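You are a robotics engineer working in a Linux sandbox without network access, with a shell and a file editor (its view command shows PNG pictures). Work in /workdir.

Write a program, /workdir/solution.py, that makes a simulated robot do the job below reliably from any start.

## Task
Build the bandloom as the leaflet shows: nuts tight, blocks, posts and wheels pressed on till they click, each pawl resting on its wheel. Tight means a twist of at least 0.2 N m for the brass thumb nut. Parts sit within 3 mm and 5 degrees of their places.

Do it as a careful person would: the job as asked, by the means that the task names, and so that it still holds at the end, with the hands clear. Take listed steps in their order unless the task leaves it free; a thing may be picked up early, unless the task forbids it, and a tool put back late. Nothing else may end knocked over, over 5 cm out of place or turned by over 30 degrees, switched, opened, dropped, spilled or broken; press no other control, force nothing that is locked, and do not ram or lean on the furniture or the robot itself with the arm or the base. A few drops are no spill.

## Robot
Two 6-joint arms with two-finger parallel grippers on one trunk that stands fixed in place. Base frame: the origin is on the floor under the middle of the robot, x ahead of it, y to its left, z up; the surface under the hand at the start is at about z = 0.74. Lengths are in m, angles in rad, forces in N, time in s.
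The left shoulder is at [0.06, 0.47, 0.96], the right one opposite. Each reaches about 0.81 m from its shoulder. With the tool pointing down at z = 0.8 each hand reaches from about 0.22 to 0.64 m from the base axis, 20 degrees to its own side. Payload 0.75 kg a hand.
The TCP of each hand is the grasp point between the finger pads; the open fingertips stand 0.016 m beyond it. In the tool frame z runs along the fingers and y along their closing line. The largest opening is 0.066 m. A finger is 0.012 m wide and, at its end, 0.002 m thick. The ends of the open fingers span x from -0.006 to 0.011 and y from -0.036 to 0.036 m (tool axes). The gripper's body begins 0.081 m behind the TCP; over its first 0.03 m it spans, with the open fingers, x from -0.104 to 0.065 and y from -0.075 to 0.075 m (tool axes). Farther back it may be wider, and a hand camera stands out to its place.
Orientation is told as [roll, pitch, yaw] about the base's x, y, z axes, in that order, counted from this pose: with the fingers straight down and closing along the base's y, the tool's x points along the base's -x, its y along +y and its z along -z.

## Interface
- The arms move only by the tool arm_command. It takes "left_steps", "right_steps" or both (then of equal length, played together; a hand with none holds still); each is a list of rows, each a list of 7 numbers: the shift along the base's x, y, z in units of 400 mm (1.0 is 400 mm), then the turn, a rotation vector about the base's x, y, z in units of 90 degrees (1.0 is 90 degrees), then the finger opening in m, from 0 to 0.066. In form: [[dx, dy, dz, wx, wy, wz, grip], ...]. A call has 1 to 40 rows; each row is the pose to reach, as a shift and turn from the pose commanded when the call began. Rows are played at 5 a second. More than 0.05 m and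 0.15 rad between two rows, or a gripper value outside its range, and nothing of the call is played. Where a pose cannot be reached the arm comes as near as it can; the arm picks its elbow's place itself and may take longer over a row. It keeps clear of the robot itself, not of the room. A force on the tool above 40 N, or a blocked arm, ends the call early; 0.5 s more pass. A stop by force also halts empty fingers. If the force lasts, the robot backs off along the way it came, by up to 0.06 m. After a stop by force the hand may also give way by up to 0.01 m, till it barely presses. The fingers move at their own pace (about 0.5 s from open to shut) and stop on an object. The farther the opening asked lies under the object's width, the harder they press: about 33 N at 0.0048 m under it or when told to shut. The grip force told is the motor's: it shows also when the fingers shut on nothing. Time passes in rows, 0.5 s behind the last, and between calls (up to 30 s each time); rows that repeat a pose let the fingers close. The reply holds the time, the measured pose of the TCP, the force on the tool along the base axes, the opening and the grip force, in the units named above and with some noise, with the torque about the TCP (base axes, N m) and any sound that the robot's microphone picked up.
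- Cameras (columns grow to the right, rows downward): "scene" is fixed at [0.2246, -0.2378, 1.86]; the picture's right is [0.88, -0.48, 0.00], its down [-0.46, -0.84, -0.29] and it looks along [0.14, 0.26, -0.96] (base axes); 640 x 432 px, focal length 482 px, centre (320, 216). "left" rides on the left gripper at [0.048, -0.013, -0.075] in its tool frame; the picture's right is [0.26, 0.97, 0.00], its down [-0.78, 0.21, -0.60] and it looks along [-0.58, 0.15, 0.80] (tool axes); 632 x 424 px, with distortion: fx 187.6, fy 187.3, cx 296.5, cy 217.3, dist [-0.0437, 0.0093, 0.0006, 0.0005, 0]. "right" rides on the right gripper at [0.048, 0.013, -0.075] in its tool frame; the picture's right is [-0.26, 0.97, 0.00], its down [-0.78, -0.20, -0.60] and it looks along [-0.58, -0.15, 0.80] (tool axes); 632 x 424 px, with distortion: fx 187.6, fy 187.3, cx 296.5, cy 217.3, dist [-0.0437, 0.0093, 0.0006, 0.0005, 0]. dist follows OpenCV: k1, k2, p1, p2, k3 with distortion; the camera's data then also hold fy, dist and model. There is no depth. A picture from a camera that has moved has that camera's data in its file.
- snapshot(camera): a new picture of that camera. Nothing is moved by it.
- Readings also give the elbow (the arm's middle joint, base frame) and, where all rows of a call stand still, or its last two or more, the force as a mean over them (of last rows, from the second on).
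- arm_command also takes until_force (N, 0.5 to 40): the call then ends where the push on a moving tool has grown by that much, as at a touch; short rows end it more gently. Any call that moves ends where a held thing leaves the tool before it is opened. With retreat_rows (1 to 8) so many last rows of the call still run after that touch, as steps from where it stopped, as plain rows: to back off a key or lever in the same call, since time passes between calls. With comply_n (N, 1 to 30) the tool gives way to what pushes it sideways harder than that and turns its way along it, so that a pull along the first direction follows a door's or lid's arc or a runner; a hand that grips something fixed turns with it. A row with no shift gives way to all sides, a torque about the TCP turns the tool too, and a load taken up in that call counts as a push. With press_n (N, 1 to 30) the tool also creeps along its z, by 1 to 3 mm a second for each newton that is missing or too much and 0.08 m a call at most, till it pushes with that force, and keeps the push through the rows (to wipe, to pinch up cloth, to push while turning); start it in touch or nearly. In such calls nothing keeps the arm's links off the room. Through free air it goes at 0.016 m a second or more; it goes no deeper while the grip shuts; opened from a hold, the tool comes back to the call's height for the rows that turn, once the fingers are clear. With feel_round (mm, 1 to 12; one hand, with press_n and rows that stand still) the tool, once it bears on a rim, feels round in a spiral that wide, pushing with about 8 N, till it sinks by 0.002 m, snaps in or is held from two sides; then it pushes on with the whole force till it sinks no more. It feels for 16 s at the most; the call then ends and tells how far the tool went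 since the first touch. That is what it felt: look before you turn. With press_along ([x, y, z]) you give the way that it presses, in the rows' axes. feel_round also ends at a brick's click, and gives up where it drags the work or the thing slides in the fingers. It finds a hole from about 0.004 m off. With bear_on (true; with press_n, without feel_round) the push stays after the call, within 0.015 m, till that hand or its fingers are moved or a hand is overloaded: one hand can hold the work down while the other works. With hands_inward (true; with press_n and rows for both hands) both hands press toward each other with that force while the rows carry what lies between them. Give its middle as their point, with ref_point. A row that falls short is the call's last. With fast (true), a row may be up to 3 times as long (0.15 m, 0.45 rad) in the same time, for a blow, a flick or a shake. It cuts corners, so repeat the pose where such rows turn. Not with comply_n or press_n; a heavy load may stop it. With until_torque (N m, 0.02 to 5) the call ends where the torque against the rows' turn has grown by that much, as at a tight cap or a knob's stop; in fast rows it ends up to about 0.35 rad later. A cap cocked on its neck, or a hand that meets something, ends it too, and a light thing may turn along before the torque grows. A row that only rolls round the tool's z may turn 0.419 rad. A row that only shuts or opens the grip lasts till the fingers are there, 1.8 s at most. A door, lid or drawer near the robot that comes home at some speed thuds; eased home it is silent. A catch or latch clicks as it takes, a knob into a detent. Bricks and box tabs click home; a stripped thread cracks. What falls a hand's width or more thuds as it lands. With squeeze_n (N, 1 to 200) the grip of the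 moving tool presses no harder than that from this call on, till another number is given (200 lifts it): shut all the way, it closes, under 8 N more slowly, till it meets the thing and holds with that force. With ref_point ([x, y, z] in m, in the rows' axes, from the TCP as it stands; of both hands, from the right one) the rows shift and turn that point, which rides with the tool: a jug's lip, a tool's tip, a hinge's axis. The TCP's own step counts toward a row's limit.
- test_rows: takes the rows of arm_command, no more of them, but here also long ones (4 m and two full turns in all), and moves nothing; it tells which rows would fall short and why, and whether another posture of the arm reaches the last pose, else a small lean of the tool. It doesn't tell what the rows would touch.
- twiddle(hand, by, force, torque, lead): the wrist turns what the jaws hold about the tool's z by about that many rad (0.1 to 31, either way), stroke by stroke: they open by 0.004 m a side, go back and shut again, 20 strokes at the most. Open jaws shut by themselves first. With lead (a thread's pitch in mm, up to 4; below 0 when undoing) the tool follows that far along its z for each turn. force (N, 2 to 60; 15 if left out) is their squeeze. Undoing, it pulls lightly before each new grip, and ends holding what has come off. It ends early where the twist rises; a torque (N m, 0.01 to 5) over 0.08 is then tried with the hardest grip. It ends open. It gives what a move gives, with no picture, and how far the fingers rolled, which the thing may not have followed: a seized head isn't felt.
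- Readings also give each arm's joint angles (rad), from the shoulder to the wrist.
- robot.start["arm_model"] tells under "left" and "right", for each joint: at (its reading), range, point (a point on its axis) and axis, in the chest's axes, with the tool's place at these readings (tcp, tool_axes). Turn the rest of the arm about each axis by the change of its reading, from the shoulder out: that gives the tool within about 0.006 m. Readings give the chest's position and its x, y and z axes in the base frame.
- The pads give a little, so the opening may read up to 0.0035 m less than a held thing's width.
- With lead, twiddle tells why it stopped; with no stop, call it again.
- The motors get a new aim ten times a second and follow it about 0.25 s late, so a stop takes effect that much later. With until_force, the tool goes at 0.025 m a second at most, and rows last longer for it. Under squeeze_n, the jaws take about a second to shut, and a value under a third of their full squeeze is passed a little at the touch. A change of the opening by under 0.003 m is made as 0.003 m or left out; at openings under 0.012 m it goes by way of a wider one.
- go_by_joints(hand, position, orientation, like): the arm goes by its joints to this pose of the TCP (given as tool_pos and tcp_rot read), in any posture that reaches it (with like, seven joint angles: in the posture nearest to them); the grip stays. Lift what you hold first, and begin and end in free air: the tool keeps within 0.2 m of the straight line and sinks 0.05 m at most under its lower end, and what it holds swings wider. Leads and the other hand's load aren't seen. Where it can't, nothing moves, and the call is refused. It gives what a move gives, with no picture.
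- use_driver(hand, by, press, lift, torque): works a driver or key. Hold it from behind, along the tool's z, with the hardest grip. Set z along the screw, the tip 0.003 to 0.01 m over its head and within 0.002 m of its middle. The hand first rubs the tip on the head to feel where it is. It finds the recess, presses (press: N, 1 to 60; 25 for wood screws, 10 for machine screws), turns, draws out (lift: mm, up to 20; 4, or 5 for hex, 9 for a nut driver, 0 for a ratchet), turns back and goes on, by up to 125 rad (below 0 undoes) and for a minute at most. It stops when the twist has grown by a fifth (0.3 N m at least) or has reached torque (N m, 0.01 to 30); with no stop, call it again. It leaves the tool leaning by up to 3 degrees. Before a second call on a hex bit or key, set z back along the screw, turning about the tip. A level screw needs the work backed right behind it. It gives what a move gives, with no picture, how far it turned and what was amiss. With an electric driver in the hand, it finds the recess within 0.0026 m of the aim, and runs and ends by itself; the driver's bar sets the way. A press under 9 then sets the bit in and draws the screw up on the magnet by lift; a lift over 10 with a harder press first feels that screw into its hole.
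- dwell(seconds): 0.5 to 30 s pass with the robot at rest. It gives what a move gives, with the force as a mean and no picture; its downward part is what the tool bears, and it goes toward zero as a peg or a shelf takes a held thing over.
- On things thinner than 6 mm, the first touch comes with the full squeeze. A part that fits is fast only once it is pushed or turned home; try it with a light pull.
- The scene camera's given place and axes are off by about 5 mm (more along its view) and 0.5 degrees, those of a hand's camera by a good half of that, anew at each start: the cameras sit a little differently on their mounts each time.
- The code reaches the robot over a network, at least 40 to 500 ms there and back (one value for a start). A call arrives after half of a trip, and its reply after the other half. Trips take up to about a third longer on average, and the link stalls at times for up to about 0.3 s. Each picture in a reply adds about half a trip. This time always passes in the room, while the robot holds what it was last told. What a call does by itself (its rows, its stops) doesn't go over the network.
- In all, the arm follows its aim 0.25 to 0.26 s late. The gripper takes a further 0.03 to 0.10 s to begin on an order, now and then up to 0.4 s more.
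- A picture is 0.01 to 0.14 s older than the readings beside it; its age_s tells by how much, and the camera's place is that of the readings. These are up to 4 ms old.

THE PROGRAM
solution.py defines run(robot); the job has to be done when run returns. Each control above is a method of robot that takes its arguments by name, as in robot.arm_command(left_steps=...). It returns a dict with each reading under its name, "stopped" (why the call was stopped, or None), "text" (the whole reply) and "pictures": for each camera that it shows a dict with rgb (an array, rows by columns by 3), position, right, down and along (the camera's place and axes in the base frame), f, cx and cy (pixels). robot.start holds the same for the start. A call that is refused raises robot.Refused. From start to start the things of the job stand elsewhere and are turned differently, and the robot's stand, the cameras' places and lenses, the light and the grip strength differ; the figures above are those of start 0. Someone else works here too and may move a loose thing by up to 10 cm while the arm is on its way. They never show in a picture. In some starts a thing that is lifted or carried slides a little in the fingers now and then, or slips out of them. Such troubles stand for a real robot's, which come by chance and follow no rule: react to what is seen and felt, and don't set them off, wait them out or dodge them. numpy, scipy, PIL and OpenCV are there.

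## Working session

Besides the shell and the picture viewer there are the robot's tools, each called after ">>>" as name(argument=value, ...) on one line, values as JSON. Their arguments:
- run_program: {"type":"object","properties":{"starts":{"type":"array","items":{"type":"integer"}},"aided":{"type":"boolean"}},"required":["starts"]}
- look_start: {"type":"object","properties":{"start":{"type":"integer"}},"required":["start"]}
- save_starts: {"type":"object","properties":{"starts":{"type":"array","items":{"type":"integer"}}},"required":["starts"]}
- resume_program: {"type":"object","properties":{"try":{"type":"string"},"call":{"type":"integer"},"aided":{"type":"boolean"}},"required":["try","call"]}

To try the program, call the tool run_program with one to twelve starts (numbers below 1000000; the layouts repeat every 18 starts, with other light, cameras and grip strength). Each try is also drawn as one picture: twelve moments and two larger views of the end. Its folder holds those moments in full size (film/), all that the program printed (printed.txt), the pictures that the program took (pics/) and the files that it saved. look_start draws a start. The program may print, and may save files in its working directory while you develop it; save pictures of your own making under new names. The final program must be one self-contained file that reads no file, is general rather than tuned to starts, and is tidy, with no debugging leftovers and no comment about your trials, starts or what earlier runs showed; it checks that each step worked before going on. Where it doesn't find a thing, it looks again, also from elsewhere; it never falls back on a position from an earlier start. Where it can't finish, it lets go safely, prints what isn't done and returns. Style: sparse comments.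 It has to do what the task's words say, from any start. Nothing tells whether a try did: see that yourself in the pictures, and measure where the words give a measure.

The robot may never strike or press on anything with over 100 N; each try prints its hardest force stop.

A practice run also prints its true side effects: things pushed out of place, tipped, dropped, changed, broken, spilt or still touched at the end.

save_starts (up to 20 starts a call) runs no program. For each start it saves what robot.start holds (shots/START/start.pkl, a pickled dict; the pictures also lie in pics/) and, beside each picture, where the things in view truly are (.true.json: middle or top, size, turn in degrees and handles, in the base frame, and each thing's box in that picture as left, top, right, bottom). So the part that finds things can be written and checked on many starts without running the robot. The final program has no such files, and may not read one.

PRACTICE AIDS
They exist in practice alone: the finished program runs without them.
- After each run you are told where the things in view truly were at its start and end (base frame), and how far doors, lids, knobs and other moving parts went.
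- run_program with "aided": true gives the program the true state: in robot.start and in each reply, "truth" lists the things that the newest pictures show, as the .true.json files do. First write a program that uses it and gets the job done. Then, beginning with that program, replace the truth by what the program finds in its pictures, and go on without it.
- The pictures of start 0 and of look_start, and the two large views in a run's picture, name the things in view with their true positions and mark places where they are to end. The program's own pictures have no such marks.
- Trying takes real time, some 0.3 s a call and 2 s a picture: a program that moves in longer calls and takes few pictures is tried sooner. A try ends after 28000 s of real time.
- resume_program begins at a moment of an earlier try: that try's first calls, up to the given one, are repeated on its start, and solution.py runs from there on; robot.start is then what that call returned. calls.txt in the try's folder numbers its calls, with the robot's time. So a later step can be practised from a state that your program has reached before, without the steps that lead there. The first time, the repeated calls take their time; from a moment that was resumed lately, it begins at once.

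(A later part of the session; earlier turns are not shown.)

```bash
cd /workdir; ls; wc -l src/*.py dev/*.py
```

```text
build
build.py
dev
pics
runs
shots
solution.py
src
start0
   279 src/a_geom.py
   185 src/b_parts.py
   246 src/c_see.py
   210 src/d_arm.py
   103 src/e_calibrate.py
   269 src/f_find.py
   100 src/g_room.py
   196 src/h_plan.py
   225 src/i_eyes.py
   121 src/j_hands.py
   199 src/k_build.py
    27 src/l_run.py
    79 dev/bundle.py
    67 dev/bundle2.py
    15 dev/cal0.py
     8 dev/ck.py
    10 dev/debug.py
    52 dev/dry.py
    33 dev/ds.py
    10 dev/ed.py
    34 dev/exp1.py
    25 dev/exp2.py
    16 dev/exp3.py
    26 dev/exp4.py
    15 dev/exp_common.py
    57 dev/explore_lib.py
    20 dev/fing.py
    45 dev/fing2.py
    33 dev/fing3.py
    59 dev/fing4.py
    21 dev/fr.py
    80 dev/harness.py
    30 dev/hv.py
    50 dev/kin.py
    51 dev/kinfit.py
     7 dev/lay.py
    44 dev/leaf.py
    24 dev/lib.py
    25 dev/lib0.py
    15 dev/mont.py
   119 dev/param_parts.py
    15 dev/plot.py
    28 dev/r2.py
    15 dev/scene0.py
    22 dev/show.py
     8 dev/t.py
    30 dev/t_all.py
    36 dev/t_ard.py
    14 dev/t_area.py
     5 dev/t_b.py
    18 dev/t_cal.py
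    30 dev/t_cal2.py
    30 dev/t_col.py
    12 dev/t_col2.py
    14 dev/t_doubt.py
    38 dev/t_find0.py
    25 dev/t_find1.py
    34 dev/t_free.py
    17 dev/t_hue.py
    14 dev/t_lay.py
    12 dev/t_leaf.py
    10 dev/t_lines.py
    18 dev/t_mat.py
     8 dev/t_mount.py
     8 dev/t_opt.py
    32 dev/t_plan.py
    17 dev/t_rel.py
    13 dev/t_show.py
     7 dev/t_site.py
    55 dev/t_vol.py
    16 dev/t_z.py
    27 dev/util.py
     6 dev/v.py
    23 dev/x_e1.py
    16 dev/x_g.py
    14 dev/x_j.py
    31 dev/x_n.py
    14 dev/x_noise.py
     7 dev/x_s.py
    50 dev/x_survey.py
    32 dev/xlib.py
  4051 total
```

```bash
cd /workdir; cat src/k_build.py src/l_run.py
```

```text
# ---------------------------------------------------------------- building

def dragged(T, pin, way, steps=6):
    """The base's poses while one of its pins is dragged straight along each of the ways."""
    T, path = np.broadcast_to(T, (len(way), 4, 4)), []
    for _ in range(steps):
        r = T[:, :3, :3] @ pin * (1, 1, 0)
        spin = np.cross(r, way / steps) / (0.1 ** 2 + (r * r).sum(1, keepdims=True))
        T = nudged(T, np.c_[way / steps - np.cross(spin, r), spin])
        path.append(T)


class Builder(Hands):
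    def __init__(self, robot):
        super().__init__(robot)
        self.steps, self.drags = goals(), 0

    def stretch(self, T):
        """How awkward the places on a base at these poses are for the arms."""
        places = [goal for step in self.steps for goal in step if goal.kind in (NUT, BLOCK, POST, BOBBIN)]
        P = apply(T, [goal.T[:3, 3] for goal in places])[..., :2]
        far = np.min([np.linalg.norm(P - arm.shoulder[:2], axis=-1) for arm in self.arms], 0)
        return ((far - [0.56 if goal.kind is NUT else 0.585 for goal in places]).clip(0) ** 2) @ [20000 if goal.kind is NUT else 600 for goal in places]

    def beside(self, T, things, margin):
        """For each pose of the base, which of the things are nearer to its outline than the margin."""
        return np.array([(abs(apply(inv(T), apply(t.T, t.shape.skin(0.01))))[..., :2] - PLATE.shape.hi[:2]).max(-1).min(-1) < margin for t in things])

    def site_base(self):
        """Drags the base by a pin to where the arms reach its places, and clears the ground there first."""
        mat = self.things[0]
        for _ in range(12):
            small = [t for t in self.loose() if t.shape.radius < 0.06]
            fixed = [t for t in self.things[1:] if t not in small + self.loom]
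            ways, best = grid(*[np.arange(-12, 13) * 0.01] * 2, [0]), (np.inf,)
            for x, y, _, h in PINS[:6]:
                pin = np.array([x, y, h]) * MM
                path = dragged(self.base.T, pin, ways)
                corners = apply(inv(mat.T) @ path[-1], PLATE.shape.corners)
                overhang = np.maximum(mat.shape.lo - corners, corners - mat.shape.hi)[..., :2].max((1, 2)).clip(0)
                near = self.beside(path[-1], small, 0.02) | self.beside(path[2], small, 0.005)
                cost = (self.stretch(path[-1]) + 0.7 * near.sum(0) + (overhang / 0.01) ** 2 + 4 * np.linalg.norm(ways, axis=1) + ways.any(1) * (0.7 + 2 * self.drags + 0.5 * (h < 20))
                        + 9 * (self.beside(path[-1], fixed, 0.012) | self.beside(path[2], fixed, 0.004)).sum(0)
                        + 99 * ways.any(1) * (norm((apply(self.base.T, pin) - self.arms[0].shoulder)[:2]) > 0.66))
                i = np.argmin(cost)
                if cost[i] < best[0]:
                    best = cost[i], pin, ways[i], path[:, i], [t for t, close in zip(small, near[:, i]) if close]
            _, pin, way, path, blocking = best
            log('say', 'site', best[0], mm(pin, 0), mm(way, 0), 'stretch', self.stretch(self.base.T), self.stretch(path[-1]), [t.kind.name for t in blocking])  #dbg
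            if blocking:
                self.put_aside(blocking[0], [(PLATE.shape, T @ at_mm(y=y)) for T in path[[2, -1]] for y in (0, -30)])
            elif way.any():
                self.drag(pin, way)
                self.drags += 1
            else:
                return
            log('checkpoint', self, 'site')  #dbg

    def drag(self, pin, way):
        arm, start = self.arms[0], apply(self.base.T, pin - 0.007 * EZ * (pin[2] > 0.02) - 0.006 * EZ * (pin[2] < 0.02))
        self.park(self.other(arm))
        out = unit((start - arm.shoulder) * (1, 1, 0))
        options = [pose(expm(np.cross(out, EZ) * tilt) @ expm(EZ * heading(out)) @ DOWN, start) @ pose(p=-TIP) for tilt in (0, 0.2, 0.4, 0.6)]
        T = next(T for T in options if slack(arm.joints(moved(T, np.array([0 * way, way, 0.03 * EZ])))).min() > 0.1)
        G = inv(self.base.T) @ T
        self.travel(arm, T @ shift(z=-BACK), 0.02)
        self.look(arm)
        self.reach(arm, self.base, G)
        arm.set_grip(0)
        before = arm.tool()
        if arm.gap > 0.003:
            self.line(arm, moved(before, way), 0.005, push=unit(way) * 6)
            way = (arm.tool() - before)[:3, 3] * (1, 1, 0)
            self.base.T = dragged(self.base.T, pin, way[None], 30)[-1, 0]
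        self.back_off(arm, 0.01)
        self.line(arm, moved(arm.tool(), 0.04 * EZ), grip=WIDEST)
        self.find_base(arm, pin)

    def find_base(self, arm, pin):
        view, before = arm.snapshot(), self.base.T
        centre = pose(p=apply(self.base.T, pin))
        poses = centre @ turn(EZ, np.arange(-0.2, 0.2, 0.01)) @ inv(centre) @ self.base.T
        self.base.T = poses[np.argmax(edge_scores(view, BASE.shape, poses, box_of(0.004, 0.002), 2, 200).max(1))]
        adjust([(view, self.base)], [self.loom], spread(FLAT), (6, 5, 4, 3, 2, 1.5), self.scenery())
        self.look(arm)
        log('say', '  dragged', 'against the model', mm(diff(self.base.T, before)))  #dbg

    def insert(self, arm, goal, P):
        """Puts the held part into its place; P is its pose there, in the base's frame."""
        def tool(out, aside=0.0):
            return moved(self.base.T @ P, aside - way * out) @ inv(arm.hold)

        def off():
            return diff(inv(self.base.T) @ arm.held.T, P)

        def left():
            return -off()[:3] @ goal.way

        way = self.base.T[:3, :3] @ goal.way
        across = self.base.T[:3, :3] @ np.array([EX, np.cross(goal.way, EX)]).T
        self.park(self.other(arm))
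        self.travel(arm, tool(goal.depth + 0.014))
        self.look(arm)
        out = goal.depth
        for attempt in range(10):
            if attempt % 3 == 0:
                self.line(arm, tool(out + 0.003), 0.005)
                self.look(arm)
                self.settle(arm, tool(out + 0.002), 0.0006)
                log('say', '  hover', mm(off()))  #dbg
            else:
                arm.feel(way)
                self.check(arm)
                self.look(arm)
                log('say', '  felt', mm(off()))  #dbg
            while left() > 0.002:
                out = left()
                self.line(arm, tool(max(out - 0.008, -0.004)), 0.002)
                log('say', '  tap', mm(off()), arm.force)  #dbg
                if left() > out - 0.003:
                    break
            out = left()
            if out < goal.play:
                return
        self.line(arm, tool(goal.depth + 0.014))
        raise Mishap(f'the {goal.kind.name} does not go in')

    def place(self, goal):
        if not self.held and not self.loose(goal.kind):
            self.search([goal.kind], (NEAR + FAR) / 2, 0.7, 12, 0.3)
        things = self.held or self.loose(goal.kind)
        if not things:
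            raise Mishap(f'no {goal.kind.name} is to be found')
        arm, T = self.fetch(things, lambda planner: goal.station(planner, self.base, self.room()))
        self.insert(arm, goal, inv(self.base.T) @ T)
        log('checkpoint', self, 'inserted ' + goal.kind.name)  #dbg
        self.finish(arm, goal)

    def finish(self, arm, goal):
        thing = arm.held
        if goal.press:
            self.press(arm, goal)
        self.let_go(arm)
        thing.T, goal.thing = goal.kind.nearest(self.base.T @ goal.T, thing.T), thing
        if goal.kind is NUT:
            self.screw(arm, goal)
        self.look(arm, thing)
        self.loom.append(thing)
        log('say', '  placed', mm(diff(inv(self.base.T) @ thing.T, goal.kind.nearest(goal.T, inv(self.base.T) @ thing.T))), thing.fit)  #dbg
        log('checkpoint', self, 'placed ' + goal.kind.name)  #dbg

    def press(self, arm, goal):
        way = self.base.T[:3, :3] @ goal.way
        for force in (10, 16, 22, 28, 34):
            arm.glide([arm.q], push=way * force, rest=False)
            log('say', '  press', force, mm(diff(inv(self.base.T) @ arm.tool() @ arm.hold, goal.T)[:3]), arm.force)  #dbg
            if 'click' in arm.text or arm.stopped:
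                break
        arm.glide([arm.q])
        self.look(arm)

    def screw(self, arm, goal):
        """Runs the nut down its stud, stroke by stroke, and then tightens it while watching the twist."""
        def joints(height, aside=0.0):
            N = (self.base.T @ goal.T)[:3, 3]
            q = np.r_[arm.joints(pose(DOWN, N + (height + TIP[2]) * EZ))[:5], -2.8]
            return arm.joints(arm.tool(q) @ shift(x=-aside))

        nut, height, seated = goal.thing, 0.006, False
        arm.glide([joints(0.03)], grip=0.032)
        for _ in range(14):
            nut.T = self.base.T @ goal.T @ shift(z=height)
            self.look(arm, nut)
            if nut.lost:
                raise Mishap('the nut is not on its stud')
            q = joints(height + 0.001 * (not seated), 0.003 * seated)
            arm.glide([q], 0.004)
            arm.settle(q, 0.001)
            arm.set_grip(0)
            start, aim, twist = arm.tool(), arm.pushing(arm.q, -6 * EZ), 0.0
            if abs(arm.gap - 0.025) < 0.003 and not seated:
                seated = not arm.roll(2.8, aim, until_torque=0.17)
                height = 0.0 if seated and height < 0.003 else max(height - 0.0009, 0.0)
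                log('say', '  stroke', mm(height), seated, arm.q[5], arm.torque[2])  #dbg
            elif abs(arm.gap - 0.025) < 0.003:
                while arm.q[5] < -1.9 and twist < 0.4 and norm((arm.tool() - start)[:2, 3]) < 0.004 and not arm.stopped:
                    arm.roll(arm.aim[5] + 0.1, aim)
                    twist = max(twist, arm.torque[2])
                    log('say', '  twist', mm(apply(inv(arm.tool()), nut.T[:3, 3])), '%.2f' % arm.q[5], arm.torque[2], mm(arm.gap))  #dbg
                seated = twist > 0.2
            arm.glide([arm.q])
            arm.set_grip(0.031)
            if twist > 0.34:
                return self.line(arm, arm.tool() @ shift(z=-BACK))
            arm.roll(-2.8, arm.aim, 0.38)
        raise Mishap('the nut does not come tight')


# ---------------------------------------------------------------- the job

class Job(Builder):
    def persist(self, action, *details, keep=None, tries=8):
        """Repeats the action until it works; a part of the kind to keep may stay in the hand for one more try."""
        for self.failures in range(tries):
            try:
                self.get_clear()
                for thing in self.held:
                    if thing.kind is not keep or self.failures % 2 == 0 and self.failures:
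                        self.put_aside(thing)
                self.take_stock()
                return action(*details)
            except Mishap as mishap:
                trouble = mishap
                log('say', 'MISHAP', mishap)  #dbg
        raise trouble

    def get_clear(self):
        """Draws a hand back from whatever it has run into or lost."""
        for arm in self.arms:
            if arm.stopped and not arm.held:
                self.line(arm, arm.tool() @ shift(z=-BACK))
            elif arm.stopped:
                self.line(arm, moved(arm.tool(), 0.02 * EZ))
```

View /workdir/pics/leaflet.png

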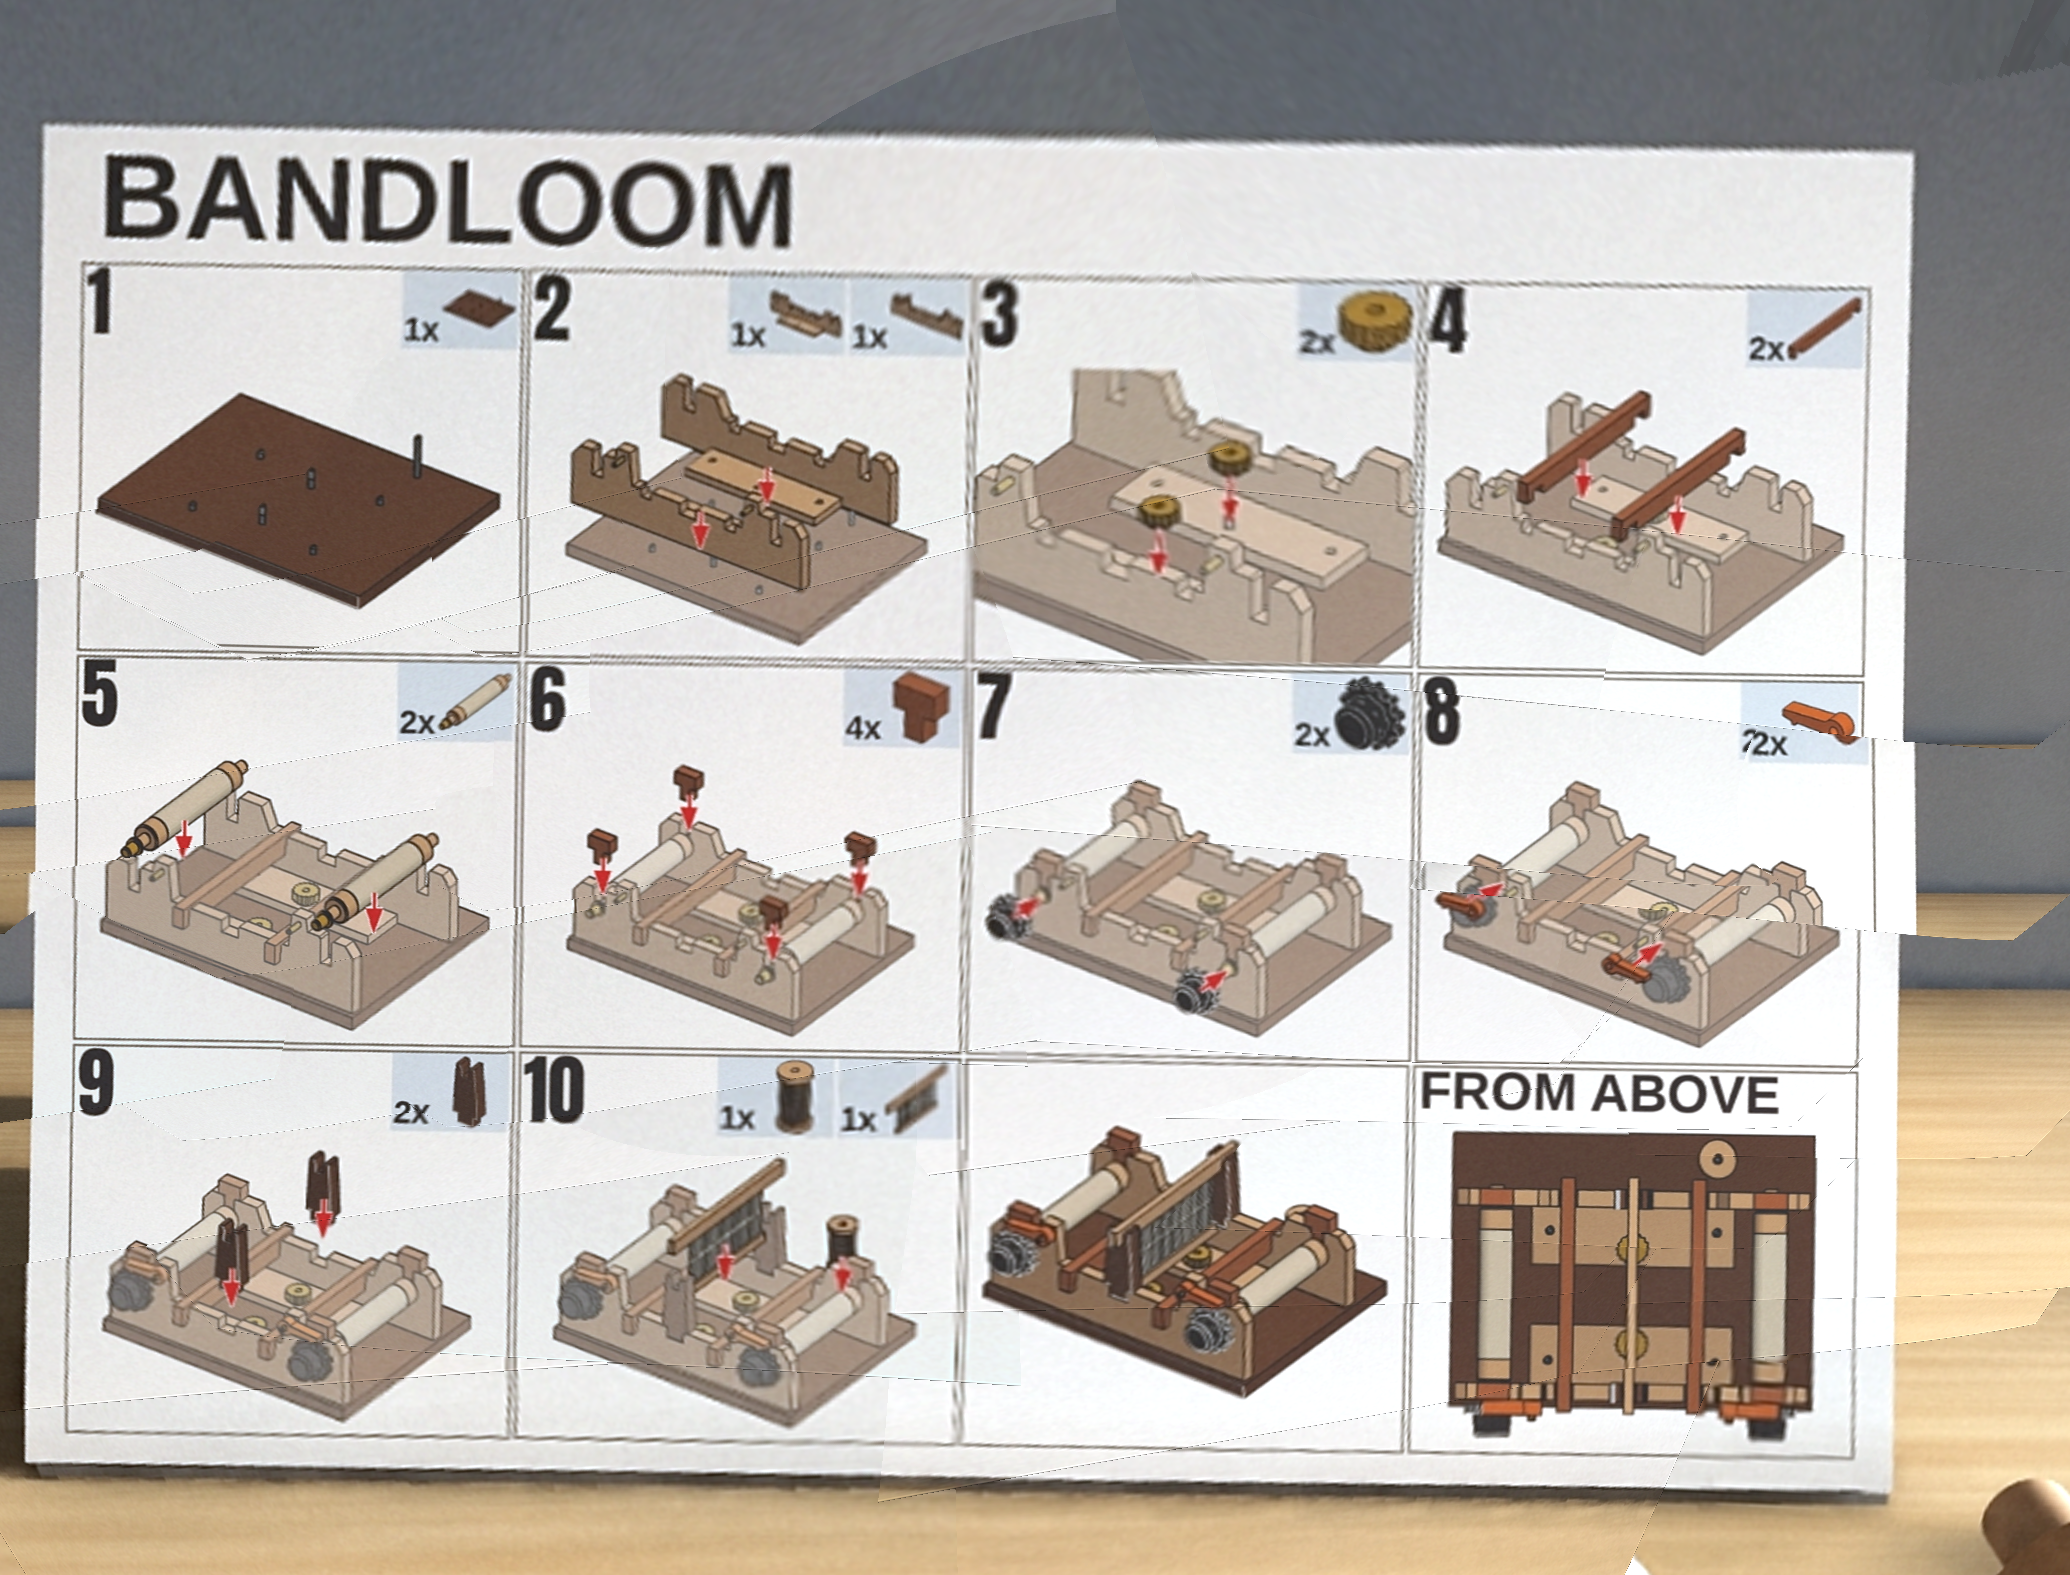

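```bash
cd /workdir; cat src/d_arm.py src/g_room.py
```

```text
# ---------------------------------------------------------------- arms

LOW = np.array([-2.2, -1.7, 0.55, -2.3, 0.25, -3.0])
HIGH = np.array([2.2, 1.15, 2.8, 2.3, 2.1, 3.0])
SOFTNESS = np.array([2.7, 2.65, 2.75, 7.0, 7.5, 20.0]) * 1e-3
DOWN = np.diag([-1.0, 1.0, -1.0])
ELBOW, FORE, HAND = np.array([0.06, 0, 0.3]), 0.3, 0.2

# What is calibrated: joint offsets, the arm's foot, the camera's mount, and flex under weight.
SPREAD = np.array([25, 12, 8, 50, 28, 45, 3, 3, 3, 6, 8, 4, 0.6, 0.6, 0.6, 1.5, 2, 1.5, 0, 1, 2.5, 2, 2, 0]) * 1e-3 + 1e-7


def links(q):
    """Poses of the upper arm, the forearm, the wrist and the tool, seen from the shoulder."""
    upper = turn(EZ, q[..., 0]) @ turn(EY, q[..., 1])
    fore = upper @ pose(p=ELBOW) @ turn(EY, q[..., 2])
    wrist = fore @ shift(z=FORE) @ turn(EZ, q[..., 3])
    return upper, fore, wrist, wrist @ turn(EY, q[..., 4]) @ turn(EZ, q[..., 5]) @ shift(z=HAND)


def jacobian(q):
    upper, fore, wrist, tool = (T[..., :3, :] for T in links(q))
    axes = np.stack([upper[..., 1] * 0 + EZ, upper[..., 1], fore[..., 1], fore[..., 2], wrist[..., 1], tool[..., 2]], -2)
    points = np.stack([T[..., 3] for T in (upper, upper, fore, wrist, wrist, wrist)], -2)
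    return np.swapaxes(np.concatenate([np.cross(axes, tool[..., None, :, 3] - points), axes], -1), -1, -2)


def weight_torques(q, load=0.0):
    a, b = q[..., 1], q[..., 1] + q[..., 2]
    c4, s4, c5, s5 = np.cos(q[..., 3]), np.sin(q[..., 3]), np.cos(q[..., 4]), np.sin(q[..., 4])
    hand = 0.7 + 2 * load
    elbow = (3.7 + 3 * load) * np.sin(b) + hand * (np.sin(b) * c5 + np.cos(b) * s5 * c4)
    shoulder = elbow + (21.2 + 10 * load) * (0.06 * np.cos(a) + 0.3 * np.sin(a))
    return np.stack([0 * a, shoulder, elbow, -hand * np.sin(b) * s5 * s4, hand * (np.sin(b) * c5 * c4 + np.cos(b) * s5), 0 * a], -1)


def joints_for(T):
    """The joint angles for tool poses seen from the shoulder; out of reach, the elbow is straight."""
    w = T[..., :3, 3] - HAND * T[..., :3, 2]
    upper, lean = norm(ELBOW), np.arctan2(ELBOW[0], ELBOW[2])
    bend = np.arccos(np.clip(((w * w).sum(-1) - upper ** 2 - FORE ** 2) / (2 * upper * FORE), -1, 1))
    q1 = np.arctan2(w[..., 1], w[..., 0])
    q2 = np.arctan2(np.hypot(w[..., 0], w[..., 1]), w[..., 2]) - np.arctan2(FORE * np.sin(bend), upper + FORE * np.cos(bend)) - lean
    c1, s1, c, s = (f(a)[..., None] for a in (q1, q2 + bend + lean) for f in (np.cos, np.sin))
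    out = c1 * T[..., 0, :3] + s1 * T[..., 1, :3]
    x, y, z = c * out - s * T[..., 2, :3], c1 * T[..., 1, :3] - s1 * T[..., 0, :3], s * out + c * T[..., 2, :3]
    return np.stack([q1, q2, bend + lean, np.arctan2(y[..., 2], x[..., 2]), np.arccos(np.clip(z[..., 2], -1, 1)),
                     np.arctan2(z[..., 1], -z[..., 0])], -1)


def slack(q):
    """How far the joints are from their nearest limit."""
    return np.minimum(q - LOW, HIGH - q).min(-1)


class Arm:
    """One arm. q holds its joint readings, aim the joint angles that it is told to keep."""

    def __init__(self, robot, side):
        self.robot, self.side, self.sign = robot, side, 1 if side == 'left' else -1
        self.senses = np.array([-self.sign, 1, 1, -self.sign, 1, -self.sign])
        model = robot.start['arm_model'][side]
        self.shoulder = np.array(robot.start['chest position']) + model['point'][1]
        self.errors, self.usual = np.zeros((2, len(SPREAD)))
        self.grip, self.bias = WIDEST, np.eye(4)
        self.held, self.hold, self.width, self.load = None, None, 0.0, 0.0
        self.edges, self.adrift = np.zeros((2, 6)), 0.0
        self.read(robot.start)
        self.lens = View(robot.start['pictures'][side])
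        self.mount = inv(links(self.q)[3]) @ moved(self.lens.T, -self.shoulder)
        self.aim = self.q + self.lead(self.q, 0)

    def read(self, reply):
        key = self.side + '_'
        q = np.delete(reply[key + 'joint angles'], 2) * self.senses
        told = pose(Rotation.from_euler('xyz', reply[key + 'tcp_rot']).as_matrix() @ DOWN, reply[key + 'tool_pos'] - self.shoulder)
        weights = np.r_[[8.0] * 3, [1.0] * 3]
        A, b = np.r_[jacobian(q) * weights[:, None], np.eye(6)], np.r_[diff(told, links(q)[3]) * weights, np.zeros(6)]
        self.q = q + np.linalg.lstsq(A, b, rcond=None)[0]
        self.gap, self.squeeze = reply[key + 'finger_gap'], reply[key + 'grasp_force']
        self.force, self.torque = np.array(reply[key + 'contact_force']), np.array(reply[key + 'ft_torque'])
        self.stopped, self.text = reply['stopped'], reply['text']

    def foot(self, errors):
        return self.bias @ pose(expm(errors[9:12]), self.shoulder + errors[6:9])

    def frames(self, q, errors=None):
        e = self.errors if errors is None else errors
        return [self.foot(e) @ T for T in links(q + e[:6] + e[18:] * weight_torques(q, self.load))]

    def tool(self, q=None):
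        return self.frames(self.q if q is None else q)[3]

    def solids(self, q=None):
        upper, fore, _, tool = self.frames(self.q if q is None else q)
        held = [(self.held.shape, tool @ self.hold)] if self.held else []
        return held + hand_solids(tool, self.gap) + [(FOREARM, fore), (UPPER_ARM, upper)]

    def eye(self, errors=None):
        """The camera's pose in the tool's frame."""
        return nudged(self.mount, (self.errors if errors is None else errors)[12:18])

    def camera(self, q, errors=None):
        return self.frames(q, errors)[3] @ self.eye(errors)

    def joints(self, T):
        q = joints_for(inv(self.foot(self.errors)) @ T) - self.errors[:6]
        return q - self.errors[18:] * weight_torques(q, self.load)

    def lead(self, q, way):
        """How far the aim has to lie from q against weight, and against friction when the joints move that way."""
        torque = weight_torques(q, self.load)
        friction = (np.array([5.2, 2.0, 7.3, 2.6, 1.4, 3.8]) + np.array([0, 1.35, 0, 0, 0, 0]) * abs(torque)) * 1e-3
        return -SOFTNESS * torque + way * friction + (self.edges[0] * (1 - way) + self.edges[1] * (1 + way)) / 2

    def pushing(self, q, force):
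        """The aim with which the tool pushes so hard at q."""
        give = SOFTNESS * (jacobian(q)[:3].T @ force)
        return q + self.lead(q, np.clip(give / 0.003, -1, 1)) + give

    def play(self, aims, grip=None, **how):
        """Sends the arm along the aims, one row each."""
        self.grip = self.grip if grip is None else float(np.clip(grip, 0, WIDEST))
        for i in range(0, len(aims), 40):
            part = np.array(aims[i:i + 40])
            rows = diff(links(part)[3], links(self.aim)[3]) / np.r_[[0.4] * 3, [PI / 2] * 3]
            reply = self.robot.arm_command(**{self.side + '_steps': np.c_[rows, np.full(len(rows), self.grip)].tolist()}, **how)
            self.read(reply)
            self.aim = part[-1]
            log('play', self.side, self.aim, self.q, reply)  #dbg
            if self.stopped:
                self.aim, self.adrift = self.q + self.lead(self.q, 0), 1.0
                return False
        return True

    def go_by_joints(self, q):
        """Also makes the aim known again after the robot has changed it by itself."""
        aim = q + self.lead(q, 0)
        T = links(aim)[3]
        try:
            self.read(self.robot.go_by_joints(
                hand=self.side, position=(T[:3, 3] + self.shoulder).tolist(), like=np.insert(aim * self.senses, 2, 0).tolist(),
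                orientation=Rotation.from_matrix(T[:3, :3] @ DOWN).as_euler('xyz').tolist()))
        except self.robot.Refused:
            return self.glide([q])
        self.aim, self.adrift = aim, 0.0
        return True

    def glide(self, path, speed=0.04, rest=True, push=np.zeros(3), **how):
        """Follows joint waypoints, at most `speed` a row, and stops with friction made good; push is a force to end with."""
        q, aims, way = self.q, [], np.zeros(6)
        for goal, speed in zip(path, np.broadcast_to(speed, len(path))):
            probe = links(q + np.linspace(0, 1, 9)[:, None] * (goal - q))[3]
            step = diff(probe[1:], probe[:-1]) * 8
            n = max(np.linalg.norm(step[:, :3], axis=1).max() / speed, np.linalg.norm(step[:, 3:], axis=1).max() / min(0.12, 8 * speed))
            way = np.clip((goal - q) / 0.0006, -1, 1)
            qs = q + np.linspace(0, 1, int(n) + 2)[1:, None] * (goal - q)
            aims += list(qs + self.lead(qs, way))
            aims.append(aims[-1])
            q = goal
        if push.any():
            aims += list(np.linspace(aims[-1], self.pushing(q, push), int(norm(push) / 4) + 2)[1:])
        aims += [aims[-1]] * (1 + push.any())
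        if rest:
            aims += list(np.linspace(aims[-1], q + self.lead(q, 0), int(norm(push) / 15) + 2)[1:])
        self.way = way
        log('glide', self.side, self.q, q, way, aims[-1], push, self.load)  #dbg
        return self.play(aims, **how)

    def settle(self, goal, tolerance=0.0008, tries=3):
        """Creeps to joint angles in free air, learning the joints' friction on the way."""
        for _ in range(tries):
            miss = diff(links(goal)[3], links(self.q)[3])
            if norm(miss[:3]) < tolerance and norm(miss[3:]) < 12 * tolerance:
                return True
            self.glide([goal], 0.004)
            self.learn(goal)
        return False

    def learn(self, goal):
        short = np.clip(goal - self.q, -0.01, 0.01)
        self.aim, self.adrift = self.aim - 0.7 * self.adrift * short, 0.5 * self.adrift
        self.edges += 0.2 * short * np.clip([0.2 - self.way, 0.2 + self.way], 0.2, 1) * abs(self.way)

    def roll(self, to, aim, step=0.23, **how):
        """Turns the last joint alone, while the others keep the aim."""
        rolls = np.linspace(self.aim[5], to, int(abs(to - self.aim[5]) / step) + 2)
        return self.play([np.r_[aim[:5], x] for x in np.r_[rolls, to, to]], **how)

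    def feel(self, way, force=8):
        """Lets the robot feel round for a hole."""
        self.read(self.robot.arm_command(**{self.side + '_steps': [[0] * 6 + [self.grip]] * 2}, press_n=force, press_along=way.tolist(), feel_round=4))
        self.aim, self.adrift = self.pushing(self.q, way * (0 if self.stopped else force)), 1.0
        self.stopped = self.stopped if 'left the tool' in str(self.stopped) else None

    def set_grip(self, gap, **how):
        return self.play([self.aim] * 3, gap, **how)

    def snapshot(self):
        view = View(self.robot.snapshot(camera=self.side)['pictures'][self.side])
        view.arm, view.gap = self, self.gap
        view.q = self.q = joints_for(moved(view.T, -self.shoulder) @ inv(self.mount))
        return self.locate(view)

    def locate(self, view):
        view.T, view.covered = self.camera(view.q), np.zeros_like(view.covered)
        view.cover([(RAIL, self.tool(view.q))] + hand_solids(self.tool(view.q), view.gap)[1:])
        return view


# ---------------------------------------------------------------- room to move

TRUNK = Shape().block((0.0, 175), (-600, 600), (TABLE / MM, 830)).done()


@functools.cache
def tiles(shape):
    """The shape's surface points sorted into small patches: where each begins, its middle and its radius."""
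    P = shape.skin(0.003 if shape.radius < 0.17 else 0.006 if shape.radius < 0.21 else 0.02).astype(np.float32)
    which = np.unique(np.floor(P / max(0.03, shape.radius / 5)), axis=0, return_inverse=True)[1].ravel()
    P, first = P[np.argsort(which)], np.cumsum(np.r_[0, np.bincount(which)])
    lo, hi = np.minimum.reduceat(P, first[:-1]), np.maximum.reduceat(P, first[:-1])
    return P, first, (lo + hi) / 2, np.linalg.norm(hi - lo, axis=1) / 2


class Room:
    """The table, the things on it and any other solids, as obstacles; nothing is to go below the floor."""

    def __init__(self, things, solids=(), floor=TABLE):
        self.things, self.floor, self.patches = things, floor, []
        solids = [t.solid for t in things if t.kind is not SHEET] + list(solids) + [(TRUNK, np.eye(4))]
        for shape, T in solids:
            P, first = apply(np.float32(T), tiles(shape)[0]), tiles(shape)[1].tolist()
            self.patches += [P[i:j] for i, j in zip(first, first[1:])]
        self.middles = np.concatenate([apply(T, tiles(shape)[2]) for shape, T in solids])
        self.radii = np.concatenate([tiles(shape)[3] for shape, _ in solids])

    def clearance(self, solids, cap=0.02, ground=True):
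        """The least distance of the (shape, pose) pairs from the obstacles, if it is under the cap."""
        for shape, T in solids:
            P = apply(T, shape.corners)
            if ground and P[:, 2].min() < self.floor + 0.03 + cap:
                cap = min(cap, (P[:, 2] - level_at(self.things, P).clip(self.floor)).min())
            M = (self.middles - T[:3, 3]) @ T[:3, :3]
            near = np.flatnonzero(np.maximum(shape.lo - M, M - shape.hi).max(1) < self.radii + cap)
            near = near[shape.distance(M[near]) < self.radii[near] + cap] if len(near) > 4 else near
            if len(near) and cap > 0:
                cap = min(cap, float(shape.distance((np.concatenate([self.patches[i] for i in near]) - T[:3, 3]) @ T[:3, :3]).min()))
        return cap


def lowest(solids):
    return min(apply(T, shape.corners)[:, 2].min() for shape, T in solids)


def raised(arm, q, height):
    """Joint angles near q with the hand and what it holds at least so high."""
    T = arm.tool(q)
    rise = max(0.0, height - lowest(arm.solids(q)))
    inward = unit((arm.shoulder - T[:3, 3]) * (1, 1, 0))
    options = arm.joints(moved(T, rise * EZ + np.arange(12)[:, None] * 0.01 * inward))
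    options = options[(slack(options) > 0) & (abs(options - q).max(1) < 1.2)]
    return options[0] if len(options) else q - 2.2 * rise * np.eye(6)[1]


def route(arm, goal, room):
    """Joint waypoints to the goal that keep clear of the room and carry nothing beyond the table's edge, or None."""
    def length(a, b):
        return abs(b - a) @ (0.6, 0.6, 0.5, 0.15, 0.25, 0.15)

    def clear(a, b):
        for s in np.random.default_rng(0).permutation(np.linspace(0, 1, int(length(a, b) / 0.02) + 2)):
            q = a + s * (b - a)
            solids, here = arm.solids(q), arm.tool(q)[:3, 3]
            need = min([margin] + [c + 0.25 * norm(here - p) for c, p in ends])
            if room.clearance(solids[:-1], need) < need or (arm.held and here[0] < edge):
                return False
        return True

    def shortened(path):
        if len(path) < 3:
            return path
        i = next((i for i in range(len(path) - 1, 1, -1) if clear(path[0], path[i])), 1)
        return path[:1] + shortened(path[i:])

    ends = [(room.clearance(arm.solids(q)[:-1]), arm.tool(q)[:3, 3]) for q in (arm.q, goal)]
    if ends[1][0] < 0 or slack(goal) < 0:
        return None
    ends = [(min(c, 0.7 * c) - 0.001, p) for c, p in ends]
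    edge = min([room.things[0].T[0, 3] - 0.19] + [p[0] - 0.04 for _, p in ends])
    for margin, height in itertools.product((0.015, 0.01), (0, 0.8, 0.84, 0.88, 0.92)):
        a, b = (raised(arm, q, height) for q in (arm.q, goal))
        path = [arm.q, a] + [raised(arm, a + (b - a) * s, height) for s in (0.33, 0.67) if height] + [b, goal]
        if all(map(clear, path, path[1:])):
            return shortened(path)[1:]
    rng, trees = np.random.default_rng(1), ([[arm.q]], [[goal]])
    for attempt in range(1200):
        own, far = trees[attempt % 2], trees[1 - attempt % 2]
        path = own[int(len(own) * rng.random() ** 0.5)]
        T = arm.tool(path[-1])
        step = rng.normal(0, (0.03, 0.03, 0.02, 0.1, 0.1, 0.1)) + np.r_[rng.exponential(0.025) * EZ - rng.exponential(0.025) * T[:3, 2], 0, 0, 0]
        q = arm.joints(nudged(T, step * rng.random())) if rng.random() < 0.6 else path[-1] + (far[0][0] - path[-1]) * rng.exponential(0.25, 6)
        if slack(q) > 0 and length(q, path[-1]) < 0.6 and clear(path[-1], q):
            own.append(path + [q])
            link = min(far, key=lambda other: length(other[-1], q))
            if clear(q, link[-1]):
                return shortened((own[-1] + link[::-1])[::1 - 2 * (attempt % 2)])[1:]
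    return None
```

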